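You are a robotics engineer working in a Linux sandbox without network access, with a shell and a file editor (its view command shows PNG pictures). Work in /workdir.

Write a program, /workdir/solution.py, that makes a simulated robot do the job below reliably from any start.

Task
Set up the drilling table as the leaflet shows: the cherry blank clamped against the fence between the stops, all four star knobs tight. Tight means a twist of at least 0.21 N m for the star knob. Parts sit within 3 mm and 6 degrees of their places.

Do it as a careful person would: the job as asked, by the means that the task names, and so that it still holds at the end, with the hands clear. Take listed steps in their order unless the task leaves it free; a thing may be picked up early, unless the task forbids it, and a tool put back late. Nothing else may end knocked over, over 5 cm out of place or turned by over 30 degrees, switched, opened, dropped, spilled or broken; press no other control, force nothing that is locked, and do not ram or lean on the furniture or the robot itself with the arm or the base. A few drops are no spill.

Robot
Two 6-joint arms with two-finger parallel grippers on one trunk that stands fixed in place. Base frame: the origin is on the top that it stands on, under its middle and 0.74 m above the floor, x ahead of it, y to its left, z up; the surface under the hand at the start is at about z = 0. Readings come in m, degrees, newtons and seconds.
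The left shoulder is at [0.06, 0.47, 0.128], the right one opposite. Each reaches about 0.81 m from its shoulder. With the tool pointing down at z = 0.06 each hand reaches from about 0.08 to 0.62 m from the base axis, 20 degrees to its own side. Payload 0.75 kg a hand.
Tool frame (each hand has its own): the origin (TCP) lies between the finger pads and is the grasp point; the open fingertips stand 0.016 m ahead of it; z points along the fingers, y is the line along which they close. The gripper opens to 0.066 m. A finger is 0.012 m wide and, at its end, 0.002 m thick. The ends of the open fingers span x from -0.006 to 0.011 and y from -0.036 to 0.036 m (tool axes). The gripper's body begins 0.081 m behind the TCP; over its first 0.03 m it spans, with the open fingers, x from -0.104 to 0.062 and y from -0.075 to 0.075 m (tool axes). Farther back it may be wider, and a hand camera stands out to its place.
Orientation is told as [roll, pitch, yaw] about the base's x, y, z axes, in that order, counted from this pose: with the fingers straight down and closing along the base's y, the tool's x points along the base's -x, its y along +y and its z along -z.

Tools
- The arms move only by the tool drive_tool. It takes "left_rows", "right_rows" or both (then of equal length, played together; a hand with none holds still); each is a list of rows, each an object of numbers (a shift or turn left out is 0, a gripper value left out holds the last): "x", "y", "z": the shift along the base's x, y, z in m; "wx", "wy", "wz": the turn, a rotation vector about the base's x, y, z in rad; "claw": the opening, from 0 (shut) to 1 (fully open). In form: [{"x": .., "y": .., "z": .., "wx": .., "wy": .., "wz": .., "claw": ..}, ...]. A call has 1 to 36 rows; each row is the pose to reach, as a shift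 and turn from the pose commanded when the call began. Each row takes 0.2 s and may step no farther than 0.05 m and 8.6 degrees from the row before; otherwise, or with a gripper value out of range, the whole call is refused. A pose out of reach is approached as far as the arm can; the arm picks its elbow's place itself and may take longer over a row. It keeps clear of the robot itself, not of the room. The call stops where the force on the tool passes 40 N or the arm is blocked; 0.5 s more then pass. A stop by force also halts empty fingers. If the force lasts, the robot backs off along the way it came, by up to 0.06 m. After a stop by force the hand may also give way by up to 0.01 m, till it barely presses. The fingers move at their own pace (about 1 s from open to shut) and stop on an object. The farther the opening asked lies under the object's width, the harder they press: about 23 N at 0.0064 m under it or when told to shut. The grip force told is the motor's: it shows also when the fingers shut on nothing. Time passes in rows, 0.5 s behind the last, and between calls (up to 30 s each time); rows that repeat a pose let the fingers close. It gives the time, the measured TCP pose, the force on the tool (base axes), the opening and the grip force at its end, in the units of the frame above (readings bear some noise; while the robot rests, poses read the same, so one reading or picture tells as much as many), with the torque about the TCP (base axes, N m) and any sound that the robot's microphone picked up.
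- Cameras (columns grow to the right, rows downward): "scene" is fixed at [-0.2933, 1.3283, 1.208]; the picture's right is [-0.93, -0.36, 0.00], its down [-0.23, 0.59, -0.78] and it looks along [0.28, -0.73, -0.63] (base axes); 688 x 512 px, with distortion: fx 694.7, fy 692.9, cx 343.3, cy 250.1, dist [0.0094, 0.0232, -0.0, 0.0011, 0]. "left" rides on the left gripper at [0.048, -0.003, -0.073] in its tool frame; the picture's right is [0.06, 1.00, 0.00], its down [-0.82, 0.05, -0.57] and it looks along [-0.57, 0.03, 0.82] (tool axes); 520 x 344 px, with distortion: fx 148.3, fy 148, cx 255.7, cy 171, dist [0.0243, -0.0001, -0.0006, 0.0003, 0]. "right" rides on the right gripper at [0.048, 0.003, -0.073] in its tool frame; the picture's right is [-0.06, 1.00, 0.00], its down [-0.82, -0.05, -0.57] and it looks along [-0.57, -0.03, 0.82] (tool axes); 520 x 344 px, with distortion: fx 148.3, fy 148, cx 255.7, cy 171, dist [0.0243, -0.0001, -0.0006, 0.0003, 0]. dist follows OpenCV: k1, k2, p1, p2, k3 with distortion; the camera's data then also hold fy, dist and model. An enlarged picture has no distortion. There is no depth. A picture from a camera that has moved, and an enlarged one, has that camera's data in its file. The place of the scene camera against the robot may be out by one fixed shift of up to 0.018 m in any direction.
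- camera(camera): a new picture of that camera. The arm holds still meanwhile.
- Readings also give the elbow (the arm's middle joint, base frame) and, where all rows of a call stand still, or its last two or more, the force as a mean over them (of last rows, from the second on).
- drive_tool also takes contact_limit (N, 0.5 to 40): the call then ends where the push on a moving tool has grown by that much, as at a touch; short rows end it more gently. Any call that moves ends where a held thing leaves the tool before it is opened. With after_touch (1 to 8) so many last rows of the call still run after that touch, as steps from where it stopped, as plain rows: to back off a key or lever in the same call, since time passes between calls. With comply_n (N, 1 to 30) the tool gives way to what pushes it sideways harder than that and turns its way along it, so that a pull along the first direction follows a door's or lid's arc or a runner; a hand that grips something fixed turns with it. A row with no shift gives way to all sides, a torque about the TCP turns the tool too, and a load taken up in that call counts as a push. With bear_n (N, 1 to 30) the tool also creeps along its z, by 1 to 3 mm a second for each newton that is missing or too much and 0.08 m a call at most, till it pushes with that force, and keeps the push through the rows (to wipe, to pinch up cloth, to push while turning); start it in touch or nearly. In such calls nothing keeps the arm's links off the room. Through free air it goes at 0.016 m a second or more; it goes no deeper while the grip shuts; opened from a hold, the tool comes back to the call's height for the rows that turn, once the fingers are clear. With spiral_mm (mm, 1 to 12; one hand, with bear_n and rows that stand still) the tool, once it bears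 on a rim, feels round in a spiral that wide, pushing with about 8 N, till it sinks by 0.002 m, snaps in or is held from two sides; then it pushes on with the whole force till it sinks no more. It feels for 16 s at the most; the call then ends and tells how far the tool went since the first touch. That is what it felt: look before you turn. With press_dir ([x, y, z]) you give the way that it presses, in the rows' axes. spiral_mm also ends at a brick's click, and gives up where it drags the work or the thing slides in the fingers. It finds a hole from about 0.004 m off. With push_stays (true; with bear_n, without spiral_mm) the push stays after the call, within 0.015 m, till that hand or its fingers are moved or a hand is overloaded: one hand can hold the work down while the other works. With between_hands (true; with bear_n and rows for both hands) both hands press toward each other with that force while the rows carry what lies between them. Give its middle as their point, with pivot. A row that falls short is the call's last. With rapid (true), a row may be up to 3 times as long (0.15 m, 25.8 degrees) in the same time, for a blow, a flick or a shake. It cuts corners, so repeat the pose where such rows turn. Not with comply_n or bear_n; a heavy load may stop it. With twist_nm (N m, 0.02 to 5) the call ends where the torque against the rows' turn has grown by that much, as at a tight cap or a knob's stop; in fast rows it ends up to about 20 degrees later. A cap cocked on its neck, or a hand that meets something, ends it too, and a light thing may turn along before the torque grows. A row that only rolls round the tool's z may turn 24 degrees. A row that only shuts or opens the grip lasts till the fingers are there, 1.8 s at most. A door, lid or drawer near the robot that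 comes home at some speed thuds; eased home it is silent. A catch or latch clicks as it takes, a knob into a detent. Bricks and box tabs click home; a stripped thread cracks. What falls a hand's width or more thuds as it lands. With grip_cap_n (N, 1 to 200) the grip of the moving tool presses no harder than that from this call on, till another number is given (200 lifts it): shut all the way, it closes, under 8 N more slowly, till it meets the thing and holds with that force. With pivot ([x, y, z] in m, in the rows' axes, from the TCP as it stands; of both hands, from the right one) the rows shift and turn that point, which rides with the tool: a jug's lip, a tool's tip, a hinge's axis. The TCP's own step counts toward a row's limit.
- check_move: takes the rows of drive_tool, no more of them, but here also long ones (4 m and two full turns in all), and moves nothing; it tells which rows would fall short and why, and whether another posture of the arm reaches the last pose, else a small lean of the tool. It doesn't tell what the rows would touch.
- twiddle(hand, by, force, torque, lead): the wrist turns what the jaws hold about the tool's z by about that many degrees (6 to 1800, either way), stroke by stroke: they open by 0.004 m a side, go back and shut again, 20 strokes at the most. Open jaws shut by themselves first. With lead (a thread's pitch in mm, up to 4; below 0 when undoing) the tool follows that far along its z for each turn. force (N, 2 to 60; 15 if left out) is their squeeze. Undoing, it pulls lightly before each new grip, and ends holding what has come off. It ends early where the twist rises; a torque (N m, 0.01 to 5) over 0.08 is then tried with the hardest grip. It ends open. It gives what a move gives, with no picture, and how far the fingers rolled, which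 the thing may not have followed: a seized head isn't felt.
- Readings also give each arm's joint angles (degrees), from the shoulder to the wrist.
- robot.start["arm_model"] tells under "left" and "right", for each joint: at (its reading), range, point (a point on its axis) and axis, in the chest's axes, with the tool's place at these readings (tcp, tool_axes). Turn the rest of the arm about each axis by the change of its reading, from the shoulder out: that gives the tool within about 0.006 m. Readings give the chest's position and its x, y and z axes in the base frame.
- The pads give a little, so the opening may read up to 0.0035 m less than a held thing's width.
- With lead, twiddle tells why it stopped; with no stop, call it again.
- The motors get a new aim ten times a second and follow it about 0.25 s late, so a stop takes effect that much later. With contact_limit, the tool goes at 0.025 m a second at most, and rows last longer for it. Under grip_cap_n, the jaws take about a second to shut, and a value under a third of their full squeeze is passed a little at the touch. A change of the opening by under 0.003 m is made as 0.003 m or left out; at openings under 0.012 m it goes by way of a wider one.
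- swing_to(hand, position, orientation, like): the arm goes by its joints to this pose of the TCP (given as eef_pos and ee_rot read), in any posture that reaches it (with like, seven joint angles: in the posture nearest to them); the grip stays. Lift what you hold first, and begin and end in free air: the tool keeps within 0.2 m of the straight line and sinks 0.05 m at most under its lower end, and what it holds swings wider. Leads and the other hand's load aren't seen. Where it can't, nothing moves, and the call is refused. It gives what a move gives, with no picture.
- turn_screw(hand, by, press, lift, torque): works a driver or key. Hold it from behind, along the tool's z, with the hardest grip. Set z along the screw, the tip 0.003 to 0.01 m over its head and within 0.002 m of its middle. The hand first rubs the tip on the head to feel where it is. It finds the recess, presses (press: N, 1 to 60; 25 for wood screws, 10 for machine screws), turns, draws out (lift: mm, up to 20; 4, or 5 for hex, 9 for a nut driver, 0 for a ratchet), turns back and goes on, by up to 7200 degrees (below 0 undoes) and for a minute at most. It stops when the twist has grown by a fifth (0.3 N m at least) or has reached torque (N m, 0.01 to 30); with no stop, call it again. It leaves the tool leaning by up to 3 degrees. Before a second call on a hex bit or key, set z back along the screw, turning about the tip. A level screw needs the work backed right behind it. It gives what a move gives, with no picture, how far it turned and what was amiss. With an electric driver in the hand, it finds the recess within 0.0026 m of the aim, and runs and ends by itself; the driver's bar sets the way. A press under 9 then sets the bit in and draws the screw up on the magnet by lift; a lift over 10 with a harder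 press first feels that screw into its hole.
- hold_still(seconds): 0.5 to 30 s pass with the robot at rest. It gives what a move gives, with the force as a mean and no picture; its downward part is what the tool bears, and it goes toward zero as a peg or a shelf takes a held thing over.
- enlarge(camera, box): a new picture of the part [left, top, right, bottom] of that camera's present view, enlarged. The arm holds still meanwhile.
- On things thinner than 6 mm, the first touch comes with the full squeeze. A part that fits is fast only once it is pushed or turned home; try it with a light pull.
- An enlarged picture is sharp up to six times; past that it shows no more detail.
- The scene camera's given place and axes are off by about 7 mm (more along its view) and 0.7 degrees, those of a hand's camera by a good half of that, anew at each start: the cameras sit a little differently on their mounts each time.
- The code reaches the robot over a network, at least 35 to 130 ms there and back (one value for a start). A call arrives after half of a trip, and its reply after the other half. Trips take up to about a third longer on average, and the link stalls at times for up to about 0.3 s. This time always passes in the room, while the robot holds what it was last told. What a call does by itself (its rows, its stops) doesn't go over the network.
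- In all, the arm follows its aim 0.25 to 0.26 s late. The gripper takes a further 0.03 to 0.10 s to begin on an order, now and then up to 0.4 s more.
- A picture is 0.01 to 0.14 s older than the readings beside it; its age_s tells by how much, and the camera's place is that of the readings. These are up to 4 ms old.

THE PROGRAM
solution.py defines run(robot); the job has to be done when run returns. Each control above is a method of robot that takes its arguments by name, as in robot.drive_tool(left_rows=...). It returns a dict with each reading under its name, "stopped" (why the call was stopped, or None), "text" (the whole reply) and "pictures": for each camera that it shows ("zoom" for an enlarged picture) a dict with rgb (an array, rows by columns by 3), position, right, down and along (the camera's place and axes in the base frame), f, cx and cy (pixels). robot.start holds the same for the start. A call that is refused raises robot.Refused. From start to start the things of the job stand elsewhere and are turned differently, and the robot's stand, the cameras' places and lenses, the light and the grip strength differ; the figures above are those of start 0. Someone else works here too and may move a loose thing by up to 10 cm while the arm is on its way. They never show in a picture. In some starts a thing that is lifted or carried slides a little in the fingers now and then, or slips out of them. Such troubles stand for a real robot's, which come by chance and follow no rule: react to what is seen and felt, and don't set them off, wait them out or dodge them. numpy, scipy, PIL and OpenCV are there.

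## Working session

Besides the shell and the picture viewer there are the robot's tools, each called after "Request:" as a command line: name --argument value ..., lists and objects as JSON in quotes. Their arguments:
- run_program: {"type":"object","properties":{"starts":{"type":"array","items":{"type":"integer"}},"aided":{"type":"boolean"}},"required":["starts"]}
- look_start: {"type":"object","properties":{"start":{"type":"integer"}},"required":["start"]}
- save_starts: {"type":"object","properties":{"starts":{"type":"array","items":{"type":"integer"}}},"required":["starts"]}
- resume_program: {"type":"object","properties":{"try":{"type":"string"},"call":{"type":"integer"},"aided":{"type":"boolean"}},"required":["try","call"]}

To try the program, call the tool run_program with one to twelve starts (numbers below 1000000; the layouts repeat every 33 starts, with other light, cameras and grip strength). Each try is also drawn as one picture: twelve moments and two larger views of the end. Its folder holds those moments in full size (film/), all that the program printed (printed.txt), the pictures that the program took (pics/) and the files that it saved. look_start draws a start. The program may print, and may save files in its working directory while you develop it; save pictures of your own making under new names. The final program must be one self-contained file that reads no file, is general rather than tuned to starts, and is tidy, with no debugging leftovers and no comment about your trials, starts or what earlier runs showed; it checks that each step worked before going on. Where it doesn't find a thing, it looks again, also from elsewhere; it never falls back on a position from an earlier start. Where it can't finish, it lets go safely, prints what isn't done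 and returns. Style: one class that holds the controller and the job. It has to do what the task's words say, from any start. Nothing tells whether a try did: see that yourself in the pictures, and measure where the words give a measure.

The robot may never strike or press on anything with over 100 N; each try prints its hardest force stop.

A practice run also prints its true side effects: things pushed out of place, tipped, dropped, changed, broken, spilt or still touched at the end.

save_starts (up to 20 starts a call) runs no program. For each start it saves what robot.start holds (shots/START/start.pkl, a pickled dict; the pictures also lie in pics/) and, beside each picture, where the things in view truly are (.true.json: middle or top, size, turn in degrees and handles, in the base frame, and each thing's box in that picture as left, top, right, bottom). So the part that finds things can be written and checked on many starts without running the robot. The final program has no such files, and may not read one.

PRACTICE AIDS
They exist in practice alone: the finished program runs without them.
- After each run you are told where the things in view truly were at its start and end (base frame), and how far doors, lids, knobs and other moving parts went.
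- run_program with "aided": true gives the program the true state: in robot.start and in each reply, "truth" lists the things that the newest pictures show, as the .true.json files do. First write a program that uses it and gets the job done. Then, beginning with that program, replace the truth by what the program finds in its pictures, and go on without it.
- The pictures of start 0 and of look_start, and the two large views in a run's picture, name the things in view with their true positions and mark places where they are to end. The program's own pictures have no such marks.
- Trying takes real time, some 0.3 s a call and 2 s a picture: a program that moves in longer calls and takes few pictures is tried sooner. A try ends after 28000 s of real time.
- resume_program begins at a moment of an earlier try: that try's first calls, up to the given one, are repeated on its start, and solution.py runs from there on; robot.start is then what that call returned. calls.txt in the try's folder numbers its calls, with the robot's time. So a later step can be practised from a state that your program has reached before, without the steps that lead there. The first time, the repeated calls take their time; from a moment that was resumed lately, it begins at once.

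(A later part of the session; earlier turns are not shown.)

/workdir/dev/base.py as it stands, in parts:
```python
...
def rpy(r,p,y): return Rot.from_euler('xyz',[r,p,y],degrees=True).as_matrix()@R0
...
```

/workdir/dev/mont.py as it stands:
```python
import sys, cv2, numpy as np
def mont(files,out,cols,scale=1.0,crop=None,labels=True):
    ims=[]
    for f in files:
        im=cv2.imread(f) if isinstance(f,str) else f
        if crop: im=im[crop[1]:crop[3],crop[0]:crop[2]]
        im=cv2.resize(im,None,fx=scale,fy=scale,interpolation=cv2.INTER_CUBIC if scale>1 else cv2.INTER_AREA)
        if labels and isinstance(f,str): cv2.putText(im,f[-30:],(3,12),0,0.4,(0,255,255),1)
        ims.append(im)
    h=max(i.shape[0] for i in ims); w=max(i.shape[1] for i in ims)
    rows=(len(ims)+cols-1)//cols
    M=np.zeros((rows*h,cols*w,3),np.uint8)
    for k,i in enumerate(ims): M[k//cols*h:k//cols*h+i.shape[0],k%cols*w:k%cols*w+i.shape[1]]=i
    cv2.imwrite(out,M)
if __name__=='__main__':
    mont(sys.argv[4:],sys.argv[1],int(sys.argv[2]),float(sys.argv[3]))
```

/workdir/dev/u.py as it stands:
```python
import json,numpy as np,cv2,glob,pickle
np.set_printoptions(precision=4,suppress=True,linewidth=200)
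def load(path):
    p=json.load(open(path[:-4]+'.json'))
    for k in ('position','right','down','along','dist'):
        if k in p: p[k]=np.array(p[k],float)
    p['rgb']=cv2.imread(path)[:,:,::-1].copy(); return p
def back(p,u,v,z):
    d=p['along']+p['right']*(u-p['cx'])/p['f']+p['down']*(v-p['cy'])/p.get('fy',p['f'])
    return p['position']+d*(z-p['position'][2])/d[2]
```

Request:
run_program --starts '[0,7,9]' --aided true

```text
start 0: the program ran to its end; ended at 154 s after 150 calls; force stops 0; side effects: none; picture: runs/008_start0/film.png
truly, at the start (base frame, m): drilling table middle [0.395, 0.06, 0.044], turned -90.0 degrees; backer insert middle [0.453, 0.463, 0.009], turned -73.0 degrees; maple fence middle [0.224, 0.021, 0.029], turned -87.0 degrees; cherry rail blank middle [0.338, 0.324, 0.01], turned -5.0 degrees; stop block middle [0.535, 0.332, 0.029], turned 1.0 degrees; walnut riser middle [0.413, -0.427, 0.015], turned -55.0 degrees; hold-down arm middle [0.067, -0.151, 0.008], turned 15.0 degrees; stop block middle [0.276, 0.416, 0.029], turned 102.0 degrees; walnut riser middle [0.121, -0.045, 0.015], turned 125.0 degrees; hold-down arm middle [0.134, -0.254, 0.008], turned -128.0 degrees; star knob middle [0.22, -0.263, 0.011], turned -108.0 degrees; star knob middle [0.202, -0.335, 0.011], turned -85.0 degrees; star knob middle [0.288, -0.281, 0.011], turned -71.0 degrees; star knob middle [0.346, -0.376, 0.011], turned -5.0 degrees; drilling table leaflet middle [0.67, -0.041, 0.133], turned -87.0 degrees
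truly, at the end (base frame, m): drilling table middle [0.395, 0.06, 0.044], turned -90.0 degrees; backer insert middle [0.453, 0.463, 0.009], turned -73.0 degrees; maple fence middle [0.224, 0.021, 0.029], turned -87.0 degrees; cherry rail blank middle [0.338, 0.324, 0.01], turned -5.0 degrees; stop block middle [0.535, 0.332, 0.029], turned 1.0 degrees; walnut riser middle [0.413, -0.427, 0.015], turned -55.0 degrees; hold-down arm middle [0.067, -0.151, 0.008], turned 15.0 degrees; stop block middle [0.276, 0.416, 0.029], turned 102.0 degrees; walnut riser middle [0.121, -0.045, 0.015], turned 125.0 degrees; hold-down arm middle [0.134, -0.254, 0.008], turned -128.0 degrees; star knob middle [0.22, -0.263, 0.011], turned -108.0 degrees; star knob middle [0.202, -0.335, 0.011], turned -85.0 degrees; star knob middle [0.288, -0.281, 0.011], turned -71.0 degrees; star knob middle [0.346, -0.376, 0.011], turned -5.0 degrees; drilling table leaflet middle [0.67, -0.041, 0.133], turned -87.0 degrees
.13, -0.06] w 0.066 0.1  []
110  120.2 [0.2426, -0.0601, 0.1235] [-0.3, 1.2, 54.0] F [7.0, 14.0, 1.7] M [-0.23, 0.17, 0.0] w 0.066 0.1  []
112  122.9 [0.2878, -0.0466, 0.1968] [-0.6, -1.6, -6.3] F [-9.2, -16.0, -7.1] M [0.27, -0.08, 0.04] w 0.066 0.0  []
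114  124.9 [0.2738, -0.0582, 0.1328] [-0.5, 1.1, 30.7] F [7.8, 16.2, 3.0] M [-0.29, 0.11, -0.02] w 0.066 0.0  []
116  127.4 [0.294, -0.1345, 0.1702] [1.9, -0.1, 80.4] F [8.3, 13.3, 2.5] M [0.15, -0.21, -0.05] w 0.066 0.1  []
118  130.7 [0.3192, -0.0769, 0.152] [-1.3, -1.1, 1.4] F [-8.3, -14.8, -5.1] M [0.29, -0.09, 0.02] w 0.066 0.1  []
120  132.7 [0.3135, -0.1417, 0.1817] [26.0, -13.9, -11.9] F [6.2, 10.0, 3.1] M [-0.27, 0.12, 0.02] w 0.066 0.1  []
123 [0.02, 0, 0] 136.0 [0.3177, -0.0409, 0.1301] [-0.7, 0.4, -0.3] F [11.7, 17.2, 3.9] M [-0.17, 0.21, 0.04] w 0.066 0.0  []
125 [-0.02, 0, 0] 137.5 [0.3134, -0.0432, 0.1412] [0.3, -0.2, -0.3] F [-8.8, -12.2, -5.5] M [0.28, -0.1, -0.01] w 0.066 0.1  []
127 [0, 0.02, 0] 138.9 [0.3146, -0.0404, 0.132] [-0.7, 0.4, -0.3] F [9.6, 18.8, 3.5] M [-0.2, 0.21, 0.01] w 0.066 0.1  []
129 [0, -0.02, 0] 140.4 [0.3161, -0.0458, 0.1465] [0.7, -0.4, -0.3] F [-8.1, -16.6, -5.9] M [0.24, -0.13, 0.02] w 0.066 0.0  []
131 [0, 0, 0.02] 141.9 [0.3176, -0.0424, 0.1511] [1.2, -0.7, -0.3] F [2.4, 3.9, 5.8] M [-0.23, 0.16, 0.02] w 0.066 0.0  []
133 [0, 0, -0.02] 143.3 [0.3164, -0.0443, 0.14] [0.3, -0.2, -0.3] F [-6.1, -10.3, -3.6] M [0.24, -0.12, 0.02] w 0.066 0.1  []
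135 0.14 144.8 [0.3159, -0.0439, 0.1412] [0.4, 0.0, -0.1] F [-7.8, -13.3, -4.6] M [0.2, -0.16, 0.01] w 0.066 0.0  []
137 -0.14 146.3 [0.3159, -0.0436, 0.1425] [0.3, -0.2, -0.7] F [-2.9, -5.2, 0.6] M [-0.29, 0.08, -0.02] w 0.066 0.0  []
139 claw 148.0 [0.3159, -0.0432, 0.1424] [0.4, -0.2, -0.4] F [-0.3, -0.7, 1.4] M [-0.26, 0.08, -0.01] w 0.046 0.1  [('left_mean force', [1.3, -1.01, 0.18]), ('right_mean force', [-0.22, -0.85, 1.14])]
142 claw 149.8 [0.3161, -0.0432, 0.1426] [0.4, -0.3, -0.4] F [-6.1, -10.9, -4.4] M [0.28, -0.05, 0.02] w 0.03 0.0  [('left_mean force', [0.97, -0.65, -0.01]), ('right_mean force', [-5.02, -9.21, -3.14])]
145 claw 151.9 [0.3159, -0.0429, 0.1425] [0.5, -0.3, -0.4] F [0.1, -1.0, 1.3] M [-0.26, 0.06, 0.03] w 0.0 18.0  [('left_mean force', [0.98, -0.87, 0.2]), ('right_mean force', [-1.0, -2.03, 0.34])]
148 claw 154.3 [0.3161, -0.0426, 0.1423] [0.5, -0.4, -0.4] F [0.1, 0.4, 0.7] M [-0.26, 0.07, -0.01] w 0.066 0.0  [('left_mean force', [0.95, -0.85, -0.07]), ('right_mean force', [-0.33, -0.59, 1.11])]

start 7: the program ran to its end; ended at 157 s after 150 calls; force stops 0; side effects: none; picture: runs/008_start7/film.png
truly, at the start (base frame, m): drilling table middle [0.345, -0.04, 0.044], turned -90.0 degrees; backer insert middle [0.443, 0.309, 0.009], turned -105.0 degrees; maple fence middle [0.188, -0.012, 0.029], turned -94.0 degrees; cherry rail blank middle [0.255, 0.227, 0.01], turned 13.0 degrees; stop block middle [0.104, 0.028, 0.029], turned 39.0 degrees; walnut riser middle [0.047, -0.09, 0.015], turned 20.0 degrees; hold-down arm middle [0.358, -0.279, 0.008], turned -86.0 degrees; stop block middle [0.273, 0.409, 0.029], turned 64.0 degrees; walnut riser middle [0.453, -0.474, 0.015], turned 101.0 degrees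; hold-down arm middle [0.372, -0.38, 0.008], turned -142.0 degrees; star knob middle [0.057, -0.319, 0.011], turned -126.0 degrees; star knob middle [0.178, -0.409, 0.011], turned -41.0 degrees; star knob middle [0.288, -0.377, 0.011], turned -35.0 degrees; star knob middle [0.171, -0.331, 0.011], turned -17.0 degrees; drilling table leaflet middle [0.615, -0.049, 0.133], turned -95.0 degrees
truly, at the end (base frame, m): drilling table middle [0.345, -0.04, 0.044], turned -90.0 degrees; backer insert middle [0.443, 0.309, 0.009], turned -105.0 degrees; maple fence middle [0.188, -0.012, 0.029], turned -94.0 degrees; cherry rail blank middle [0.255, 0.227, 0.01], turned 13.0 degrees; stop block middle [0.104, 0.028, 0.029], turned 39.0 degrees; walnut riser middle [0.047, -0.09, 0.015], turned 20.0 degrees; hold-down arm middle [0.358, -0.279, 0.008], turned -86.0 degrees; stop block middle [0.273, 0.409, 0.029], turned 64.0 degrees; walnut riser middle [0.453, -0.474, 0.015], turned 101.0 degrees; hold-down arm middle [0.372, -0.38, 0.008], turned -142.0 degrees; star knob middle [0.057, -0.319, 0.011], turned -126.0 degrees; star knob middle [0.178, -0.409, 0.011], turned -41.0 degrees; star knob middle [0.288, -0.377, 0.011], turned -35.0 degrees; star knob middle [0.171, -0.331, 0.011], turned -17.0 degrees; drilling table leaflet middle [0.615, -0.049, 0.133], turned -95.0 degrees
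, 'row 1 (row 1: joint 6 at its end (1 is at the shoulder); short by 0.003 m and 6.0 degrees)')]
120  137.0 [0.1917, -0.0357, 0.1947] [5.2, 26.9, -105.1] F [1.7, 6.6, 4.6] M [-0.26, 0.15, -0.05] w 0.0661 0.1  [('right hand out of reach, approached as far as the arm can', 'row 1 (row 1: joint 6 at its end (1 is at the shoulder); short by 0.005 m and 6.0 degrees)')]
123 [0.02, 0, 0] 138.8 [0.1953, -0.0368, 0.194] [5.8, 27.0, -104.8] F [-3.4, -8.6, -2.6] M [0.15, -0.02, -0.01] w 0.0661 0.1  [('right hand out of reach, approached as far as the arm can', 'row 1 (row 1: joint 6 at its end (1 is at the shoulder); short by 0.012 m and 1.0 degrees)')]
125 [-0.02, 0, 0] 140.3 [0.195, -0.0382, 0.1915] [6.1, 26.5, -104.8] F [-3.2, -9.9, -4.8] M [-0.16, -0.03, -0.03] w 0.0661 0.0  []
127 [0, 0.02, 0] 141.8 [0.197, -0.0325, 0.1852] [6.1, 25.8, -104.8] F [3.2, 13.9, 3.4] M [-0.3, 0.03, -0.04] w 0.0661 0.0  []
129 [0, -0.02, 0] 143.4 [0.1986, -0.0389, 0.1925] [6.1, 26.8, -105.1] F [-2.4, -12.5, -5.7] M [0.14, -0.11, 0.03] w 0.0661 0.0  []
131 [0, 0, 0.02] 144.9 [0.1976, -0.0355, 0.1993] [6.0, 27.4, -105.0] F [1.3, 3.0, 5.7] M [-0.26, 0.15, -0.04] w 0.0661 0.1  []
133 [0, 0, -0.02] 146.4 [0.1975, -0.0377, 0.188] [6.0, 26.2, -105.2] F [-2.5, -7.8, -5.8] M [0.26, -0.16, 0.01] w 0.0661 0.0  []
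135 0.14 147.3 [0.1972, -0.0374, 0.1884] [6.0, 26.2, -105.1] F [0.4, -4.1, -2.7] M [-0.08, 0.06, -0.06] w 0.0661 0.2  [('right hand out of reach, approached as far as the arm can', 'row 1 (row 1: joint 6 at its end (1 is at the shoulder); short by 0.001 m and 8.0 degrees)')]
137 -0.14 148.8 [0.1959, -0.0347, 0.1914] [6.4, 26.7, -104.6] F [-0.1, 5.5, 3.2] M [-0.25, -0.01, -0.09] w 0.0661 0.1  []
139 claw 150.7 [0.1962, -0.0346, 0.1912] [6.3, 26.8, -104.7] F [0.1, 6.5, 2.5] M [-0.26, 0.01, -0.07] w 0.0461 0.0  [('left_mean force', [0.73, -0.87, 0.26]), ('right_mean force', [0.66, 6.64, 3.74])]
142 claw 152.5 [0.1962, -0.035, 0.191] [6.3, 26.7, -104.8] F [-0.2, 3.5, 0.9] M [-0.19, -0.03, -0.02] w 0.0299 0.1  [('left_mean force', [0.89, -0.73, 0.08]), ('right_mean force', [0.01, 1.91, 0.21])]
145 claw 154.5 [0.196, -0.035, 0.1909] [6.1, 26.7, -104.9] F [-1.2, 2.4, 0.9] M [-0.17, -0.02, -0.04] w 0.0 20.6  [('left_mean force', [0.7, -0.64, 0.26]), ('right_mean force', [-0.26, 2.29, 0.74])]
148 claw 156.9 [0.1958, -0.0354, 0.1907] [6.1, 26.6, -104.9] F [-0.2, 2.2, -0.2] M [-0.14, -0.03, -0.02] w 0.0661 0.0  [('left_mean force', [0.44, -0.51, -0.32]), ('right_mean force', [-0.21, 1.47, 0.17])]

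start 9: the program ran to its end; ended at 157 s after 150 calls; force stops 0; side effects: none; picture: runs/008_start9/film.png
truly, at the start (base frame, m): drilling table middle [0.395, -0.04, 0.044], turned -90.0 degrees; backer insert middle [0.284, 0.321, 0.009], turned 78.0 degrees; maple fence middle [0.231, -0.056, 0.029], turned -94.0 degrees; cherry rail blank middle [0.312, 0.219, 0.01], turned 10.0 degrees; stop block middle [0.101, 0.112, 0.029], turned 39.0 degrees; walnut riser middle [0.483, -0.258, 0.015], turned -91.0 degrees; hold-down arm middle [0.49, -0.368, 0.008], turned 23.0 degrees; stop block middle [0.377, 0.4, 0.029], turned 18.0 degrees; walnut riser middle [0.063, -0.074, 0.015], turned 73.0 degrees; hold-down arm middle [0.37, -0.355, 0.008], turned -8.0 degrees; star knob middle [0.168, -0.299, 0.011], turned -34.0 degrees; star knob middle [0.233, -0.474, 0.011], turned -41.0 degrees; star knob middle [0.306, -0.379, 0.011], turned -48.0 degrees; star knob middle [0.204, -0.364, 0.011], turned -48.0 degrees
truly, at the end (base frame, m): drilling table middle [0.395, -0.04, 0.044], turned -90.0 degrees; backer insert middle [0.284, 0.321, 0.009], turned 78.0 degrees; maple fence middle [0.231, -0.056, 0.029], turned -94.0 degrees; cherry rail blank middle [0.312, 0.219, 0.01], turned 10.0 degrees; stop block middle [0.101, 0.112, 0.029], turned 39.0 degrees; walnut riser middle [0.483, -0.258, 0.015], turned -91.0 degrees; hold-down arm middle [0.49, -0.368, 0.008], turned 23.0 degrees; stop block middle [0.377, 0.4, 0.029], turned 18.0 degrees; walnut riser middle [0.063, -0.074, 0.015], turned 73.0 degrees; hold-down arm middle [0.37, -0.355, 0.008], turned -8.0 degrees; star knob middle [0.168, -0.299, 0.011], turned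 -34.0 degrees; star knob middle [0.233, -0.474, 0.011], turned -41.0 degrees; star knob middle [0.306, -0.379, 0.011], turned -48.0 degrees; star knob middle [0.204, -0.364, 0.011], turned -48.0 degrees; drilling table leaflet middle [0.637, -0.013, 0.133], turned -94.0 degrees
33.0] F [-8.8, -11.4, -5.9] M [0.33, -0.16, -0.05] w 0.0659 0.0  [('right hand out of reach, approached as far as the arm can', 'row 23 (row 23: joint 6 at its end (1 is at the shoulder); short by 0.006 m and 8.0 degrees)')]
123 [0.02, 0, 0] 139.6 [0.3414, -0.1129, 0.1762] [0.1, -2.1, -133.0] F [-9.8, -10.6, -5.0] M [0.26, -0.1, -0.04] w 0.0659 0.0  [('right hand out of reach, approached as far as the arm can', 'row 1 (row 1: joint 6 at its end (1 is at the shoulder); short by 0.011 m and 1.0 degrees)')]
125 [-0.02, 0, 0] 141.2 [0.3422, -0.1136, 0.1758] [0.4, -2.2, -133.1] F [-9.5, -11.4, -5.4] M [0.34, -0.16, -0.02] w 0.0659 0.1  []
127 [0, 0.02, 0] 142.7 [0.3436, -0.1113, 0.1632] [0.6, -4.1, -133.1] F [11.2, 14.0, 2.6] M [-0.22, 0.23, -0.04] w 0.0659 0.1  []
129 [0, -0.02, 0] 143.6 [0.3428, -0.1187, 0.1628] [0.6, -4.2, -133.5] F [10.8, 13.3, 3.9] M [-0.23, 0.25, 0.0] w 0.0659 0.1  [('right hand out of reach, approached as far as the arm can', 'row 1 (row 1: joint 6 at its end (1 is at the shoulder); short by 0.011 m and 1.0 degrees)')]
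131 [0, 0, 0.02] 145.1 [0.3429, -0.1201, 0.165] [0.6, -4.0, -133.6] F [9.3, 12.6, 3.7] M [-0.23, 0.23, 0.0] w 0.0659 0.1  []
133 [0, 0, -0.02] 146.6 [0.342, -0.1212, 0.1606] [0.6, -4.3, -133.6] F [-0.2, -0.6, -6.7] M [0.25, -0.18, -0.05] w 0.0659 0.1  []
135 0.14 147.5 [0.3427, -0.1218, 0.1611] [1.0, -4.2, -133.5] F [5.2, 6.0, -2.3] M [-0.08, 0.2, -0.03] w 0.0659 0.0  [('right hand out of reach, approached as far as the arm can', 'row 1 (row 1: joint 6 at its end (1 is at the shoulder); short by 0.001 m and 8.0 degrees)')]
137 -0.14 149.0 [0.3419, -0.1209, 0.163] [1.1, -4.1, -133.7] F [8.2, 9.6, 1.2] M [-0.15, 0.22, -0.03] w 0.0659 0.1  []
139 claw 150.9 [0.3419, -0.1209, 0.1634] [1.0, -4.0, -133.4] F [5.9, 8.2, -0.7] M [-0.06, 0.07, 0.01] w 0.046 0.1  [('left_mean force', [0.67, -0.69, 0.23]), ('right_mean force', [6.37, 7.96, 0.13])]
142 claw 152.7 [0.3419, -0.1207, 0.1637] [1.0, -4.0, -133.4] F [6.3, 8.9, -1.0] M [-0.07, 0.06, 0.01] w 0.03 0.1  [('left_mean force', [0.87, -0.66, 0.03]), ('right_mean force', [6.24, 7.85, -0.46])]
145 claw 154.7 [0.3419, -0.1208, 0.1639] [1.0, -3.9, -133.4] F [7.6, 9.8, 1.1] M [-0.22, 0.2, -0.04] w 0.0 26.0  [('left_mean force', [0.58, -0.56, 0.3]), ('right_mean force', [8.07, 9.91, 1.49])]
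148 claw 157.1 [0.3418, -0.1209, 0.1642] [1.0, -3.9, -133.4] F [9.0, 9.4, 1.5] M [-0.24, 0.19, -0.01] w 0.0655 0.1  [('left_mean force', [0.88, -0.46, 0.33]), ('right_mean force', [8.26, 10.3, 1.71])]
```

```bash
ls /workdir/runs
```

```text
003_start0
004_start0
005_start0
006_start0
007_start0
008_start0
008_start7
008_start9
```

```bash
cd /workdir; ls runs/008_start0/pics | grep zoom.png | tr '\n' ' '; python3 - <<'E'
import cv2,sys,numpy as np
sys.path.insert(0,'dev')
from mont import mont
d='runs/008_start0/pics/'
g=lambda f:(255*(cv2.imread(d+f)/255.)**0.5).astype(np.uint8)
mont([g(f) for f in ('065_zoom.png','068_zoom.png','071_zoom.png','074_zoom.png','075_left.png','072_left.png')],'v/m1.png',2,1.5)
E
```

```text
002_zoom.png 076_zoom.png 080_zoom.png 083_zoom.png 086_zoom.png 090_zoom.png 162_zoom.png 166_zoom.png 169_zoom.png 172_zoom.png [ WARN:0@0.007] global loadsave.cpp:275 findDecoder imread_('runs/008_start0/pics/065_zoom.png'): can't open/read file: check file path/integrity
Traceback (most recent call last):
  File "<stdin>", line 6, in <module>
  File "<stdin>", line 5, in <lambda>
TypeError: unsupported operand type(s) for /: 'NoneType' and 'float'
```

View /workdir/v/m1.png

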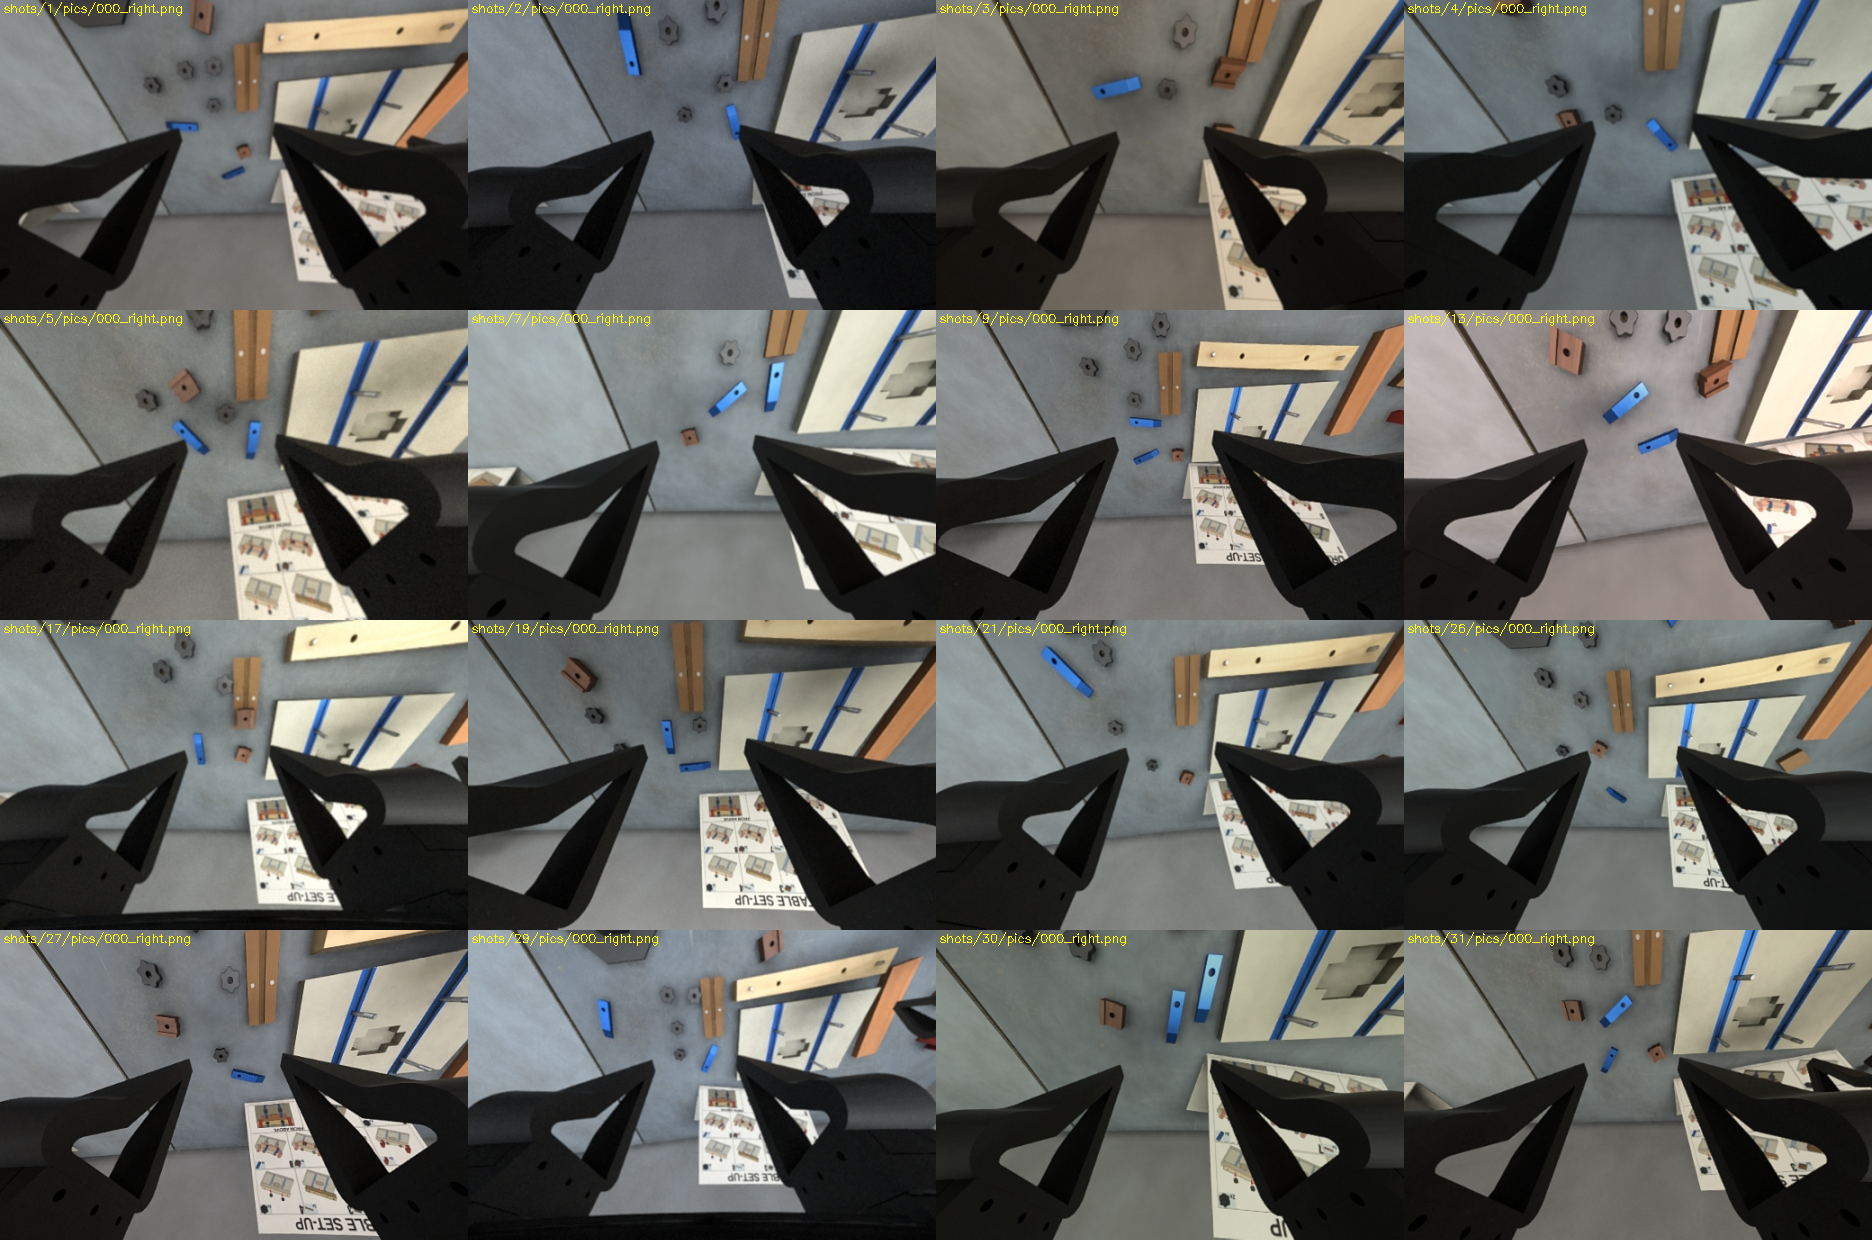

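```bash
cd /workdir; ls runs/008_start0/pics | grep png | sed -n '60,76p' | tr '\n' ' '; python3 - <<'E'
import cv2,sys,numpy as np,glob
sys.path.insert(0,'dev')
from mont import mont
d='runs/008_start0/pics/'
g=lambda f:(255*(cv2.imread(d+f)/255.)**0.5).astype(np.uint8)
mont([g(f) for f in ('076_zoom.png','083_zoom.png','086_zoom.png','090_zoom.png','091_left.png','087_left.png')],'v/m1.png',2,1.5)
E
```

```text
130_right.png 132_right.png 134_right.png 137_right.png 139_right.png 141_right.png 145_right.png 147_right.png 149_right.png 151_right.png 154_right.png 156_right.png 158_right.png 160_right.png 162_zoom.png 163_right.png 166_zoom.png [ WARN:0@0.036] global loadsave.cpp:275 findDecoder imread_('runs/008_start0/pics/091_left.png'): can't open/read file: check file path/integrity
Traceback (most recent call last):
  File "<stdin>", line 6, in <module>
  File "<stdin>", line 5, in <lambda>
TypeError: unsupported operand type(s) for /: 'NoneType' and 'float'
```

```bash
cd /workdir; cat >> dev/u.py <<'E'
import re
def runpics(d):
    """(call index, name, kwargs, last readings, pic) for each picture call of a run"""
    log=pickle.load(open(d+'/log.pkl','rb'))
    files=sorted([f for f in glob.glob(d+'/pics/*.png') if not f.split('/')[-1].startswith('000')],key=lambda f:int(f.split('/')[-1].split('_')[0]))
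    out=[];last=log[0][2];i=0
    for n,(name,k,r) in enumerate(log):
        if 'left_eef_pos' in r: last=r
        if name in('camera','enlarge'):
            p=load(files[i]); i+=1
            p.update(list(r['pictures'].values())[0])
            out.append((n,name,k,last,p))
    return log,out
E
python3 - <<'E'
import cv2,sys,numpy as np,glob
sys.path.insert(0,'dev')
from mont import mont
from u import *
log,P=runpics('runs/008_start0')
L=[x for x in P if x[2]['camera']=='left'][-8:]
g=lambda x:(255*(x[4]['rgb'][:,:,::-1]/255.)**0.5).astype(np.uint8)
for x in L: print(x[0],x[1],x[3]['left_grip_width'],x[4]['f'],x[4]['cx'],x[4]['cy'])
mont([g(L[i]) for i in (6,2,4,0,7,3)],'v/m1.png',2,1.5)
E
```

```text
65 enlarge 0.046 375.1 249.6 171.9
66 camera 0.046 148.3 255.7 171.0
68 enlarge 0.03 375.1 249.6 171.9
69 camera 0.03 148.3 255.7 171.0
71 enlarge 0.0 375.1 249.6 171.9
72 camera 0.0 148.3 255.7 171.0
74 enlarge 0.0655 375.1 249.6 171.9
75 camera 0.0655 148.3 255.7 171.0
```

View /workdir/v/m1.png

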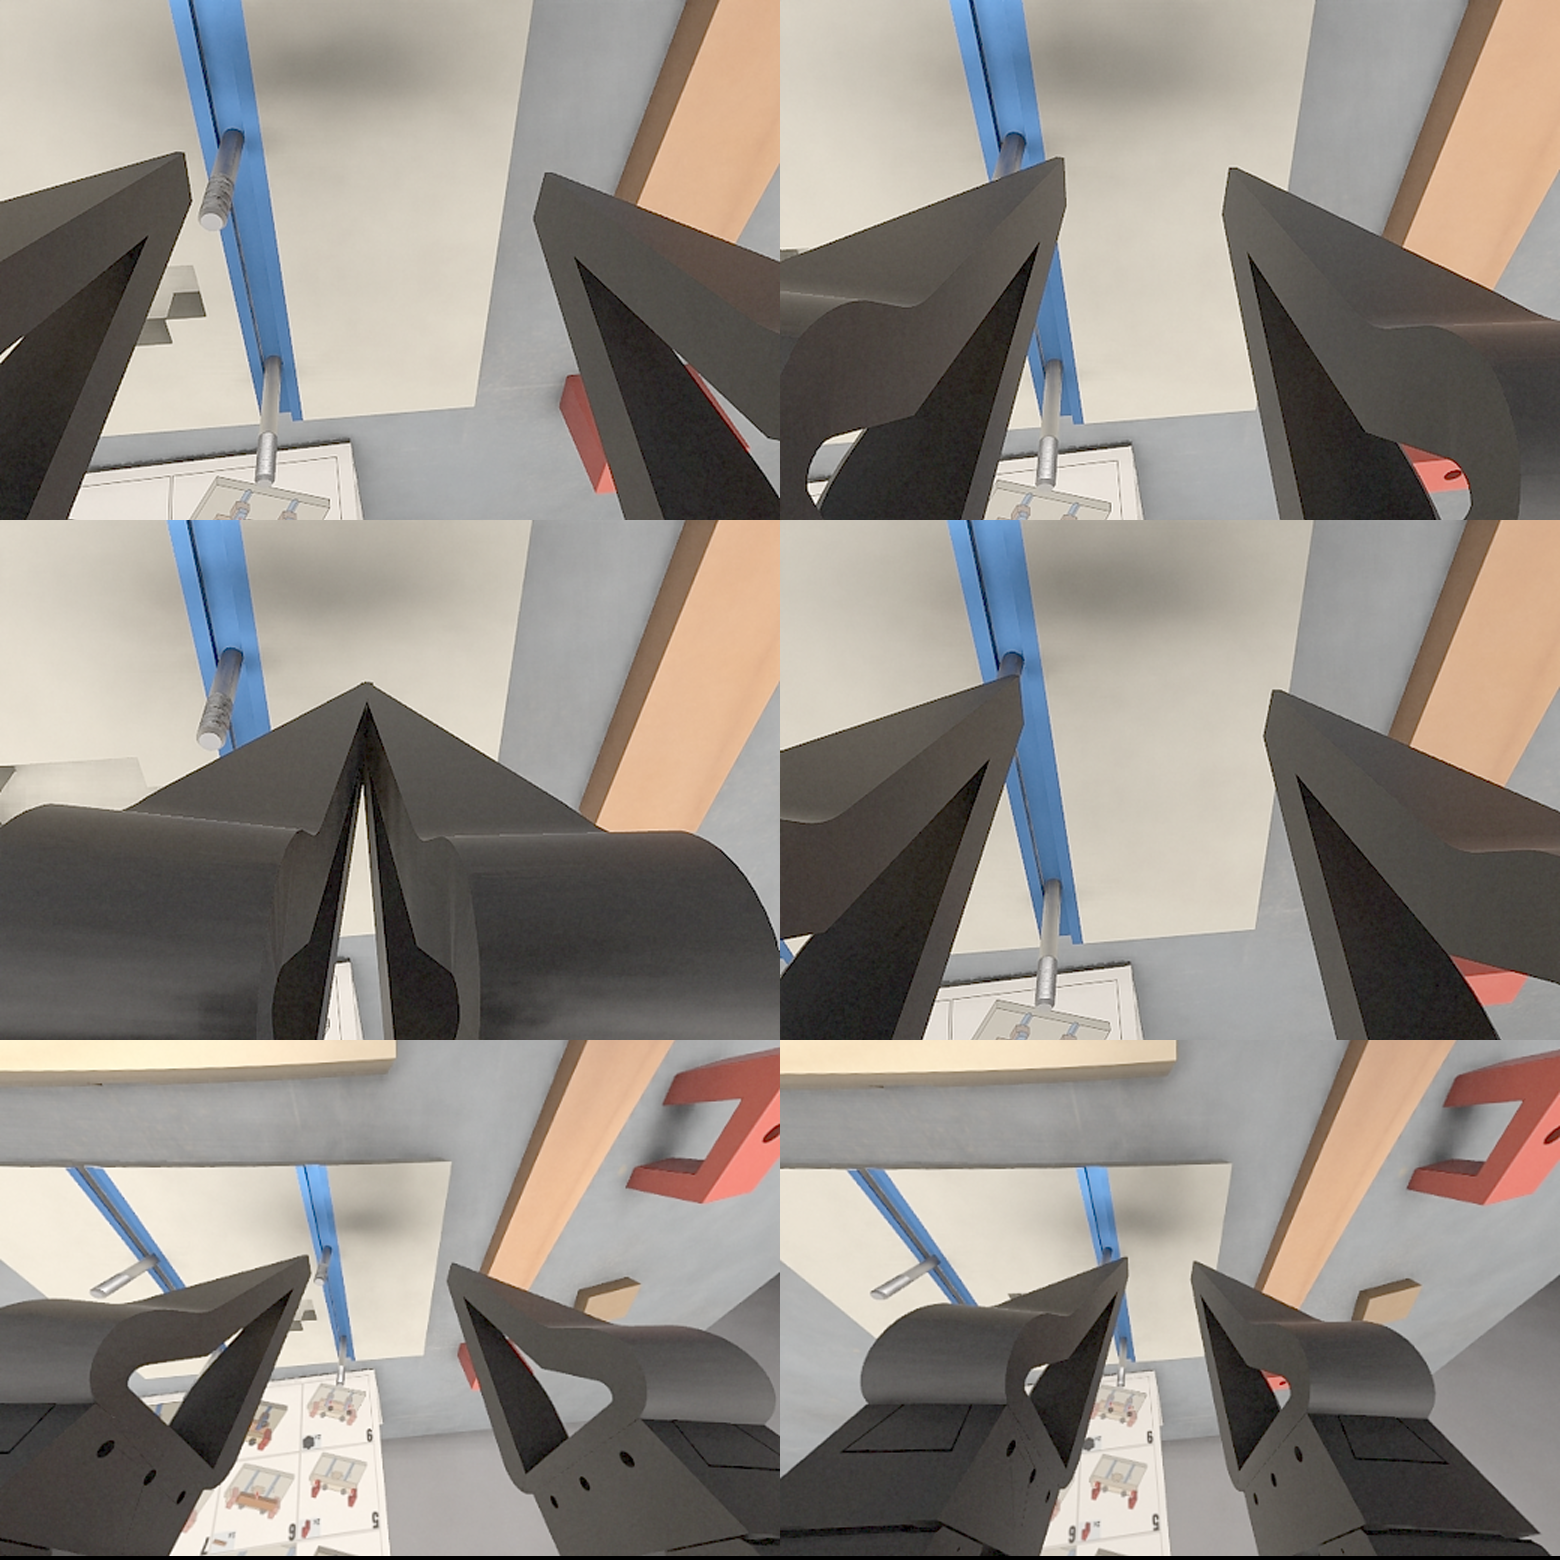

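```bash
cd /workdir; python3 - <<'E'
import sys; sys.path.insert(0,'dev')
from u import *
from base import rpy
from scipy.optimize import least_squares
log,P=runpics('runs/008_start0')
L=[x for x in P if x[2]['camera']=='left'][-8:]
def ray(i,u,v):
    r,p=L[i][3],L[i][4]; R=rpy(*r['left_ee_rot'])
    d=p['along']+p['right']*(u/1.5-p['cx'])/p['f']+p['down']*(v/1.5-p['cy'])/p['f']
    return R.T@(p['position']-r['left_eef_pos']),R.T@d/np.linalg.norm(d),r['left_grip_width']/2
def tri(name,obs):
    def f(x):
        o=[]
        for i,s,u,v in obs:
            c,d,h=ray(i,u,v); q=np.array([x[0],s*(h+x[1])+x[3],x[2]])-c; o+=list(q-d*(q@d))
        return o
    r=least_squares(f,np.zeros(4)); print(name,r.x*1000,np.abs(r.fun).max()*1000)
tri('A',[(6,-1,184,153),(6,1,545,173),(2,-1,1063-780,158),(2,1,1229-780,168),(0,-1,1020-780,677-520),(0,1,1272-780,690-520),(4,1,368,683-520)])
tri('B',[(6,-1,191,199),(6,1,533,217),(2,-1,1066-780,202),(2,1,1222-780,212),(0,-1,1024-780,721-520),(0,1,1263-780,735-520)])
tri('D',[(2,-1,918-780,306),(2,1,1377-780,327),(4,-1,320,835-520),(4,1,420,840-520),(0,-1,828-780,821-520),(0,1,1452-780,850-520)])
tri('W',[(6,-1,148,236),(6,1,575,257),(2,-1,1039-780,241),(2,1,1248-780,253),(0,-1,989-780,760-520),(0,1,1296-780,775-520)])
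tri('root',[(7,-1,205,1466-1040),(7,1,526,1473-1040),(3,-1,1067-780,1465-1040),(3,1,1240-780,1468-1040)])
tri('rootC',[(7,-1,226,1478-1040),(7,1,508,1481-1040),(3,-1,1080-780,1474-1040),(3,1,1228-780,1477-1040)])
tri('bulgeIn',[(7,-1,90,1380-1040),(7,1,647,1390-1040),(3,-1,1007-780,1380-1040),(3,1,1310-780,1390-1040)])
tri('bulgeTop',[(7,-1,165,1313-1040),(7,1,590,1328-1040),(3,-1,1047-780,1311-1040),(3,1,1270-780,1323-1040)])
tri('bulgeOut',[(3,-1,945-780,1306-1040),(3,1,1365-780,1328-1040),(4,-1,50,805-520),(4,1,685,833-520)])
tri('bulgeOut2',[(3,-1,862-780,1385-1040),(3,1,1435-780,1398-1040),(2,-1,-1,-1)][:2])
print(ray(0,0,0)[0])
for i,s,u,v in [(4,-1,130,807-520),(4,1,608,832-520),(2,-1,0,260),(2,1,1520-780,319),(6,-1,0,203),(6,1,780,261)]:
    c,d,h=ray(i,u,v); print([ (c+d*(z-c[2])/d[2]-[0,s*h,0]).round(4) for z in (-0.015,-0.025)])
E
```

```text
A [ 1.6066  0.1602 20.9963 -1.8555] 0.31793417441980043
B [-7.2225 -0.1818 20.1183 -1.8586] 0.23145624048005048
D [ 14.2162   4.4505 -35.9984  -1.5913] 0.424682678430096
W [-4.577   1.9563  2.7781 -1.7116] 0.22402364319091747
root [-18.3843   5.8563 -52.8195  -1.8776] 0.47434927217587797
rootC [-27.4071   4.7779 -52.0932  -1.4916] 0.8441321877630699
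bulgeIn [ 18.631    5.8804 -54.8518  -1.6275] 0.5381111228304412
bulgeTop [ 20.9495   4.3288 -43.5813  -1.8703] 0.7693401203284905
bulgeOut [ 20.8181  22.4041 -42.4522  -1.7819] 0.5291782998516694
bulgeOut2 [ 46.2232 -15.     -72.9461  -3.182 ] 1.617849342403591e-08
[ 0.0465 -0.0028 -0.073 ]
[array([-0.0009, -0.0323, -0.015 ]), array([ 0.0072, -0.0272, -0.025 ])]
[array([-0.0013,  0.0314, -0.015 ]), array([ 0.0069,  0.0255, -0.025 ])]
[array([ 0.0025, -0.033 , -0.015 ]), array([ 0.01  , -0.0253, -0.025 ])]
[array([-0.0013,  0.0343, -0.015 ]), array([ 0.0069,  0.0253, -0.025 ])]
[array([ 0.0109, -0.0124, -0.015 ]), array([ 0.017 , -0.0051, -0.025 ])]
[array([ 0.0085,  0.0179, -0.015 ]), array([ 0.015 ,  0.0087, -0.025 ])]
```

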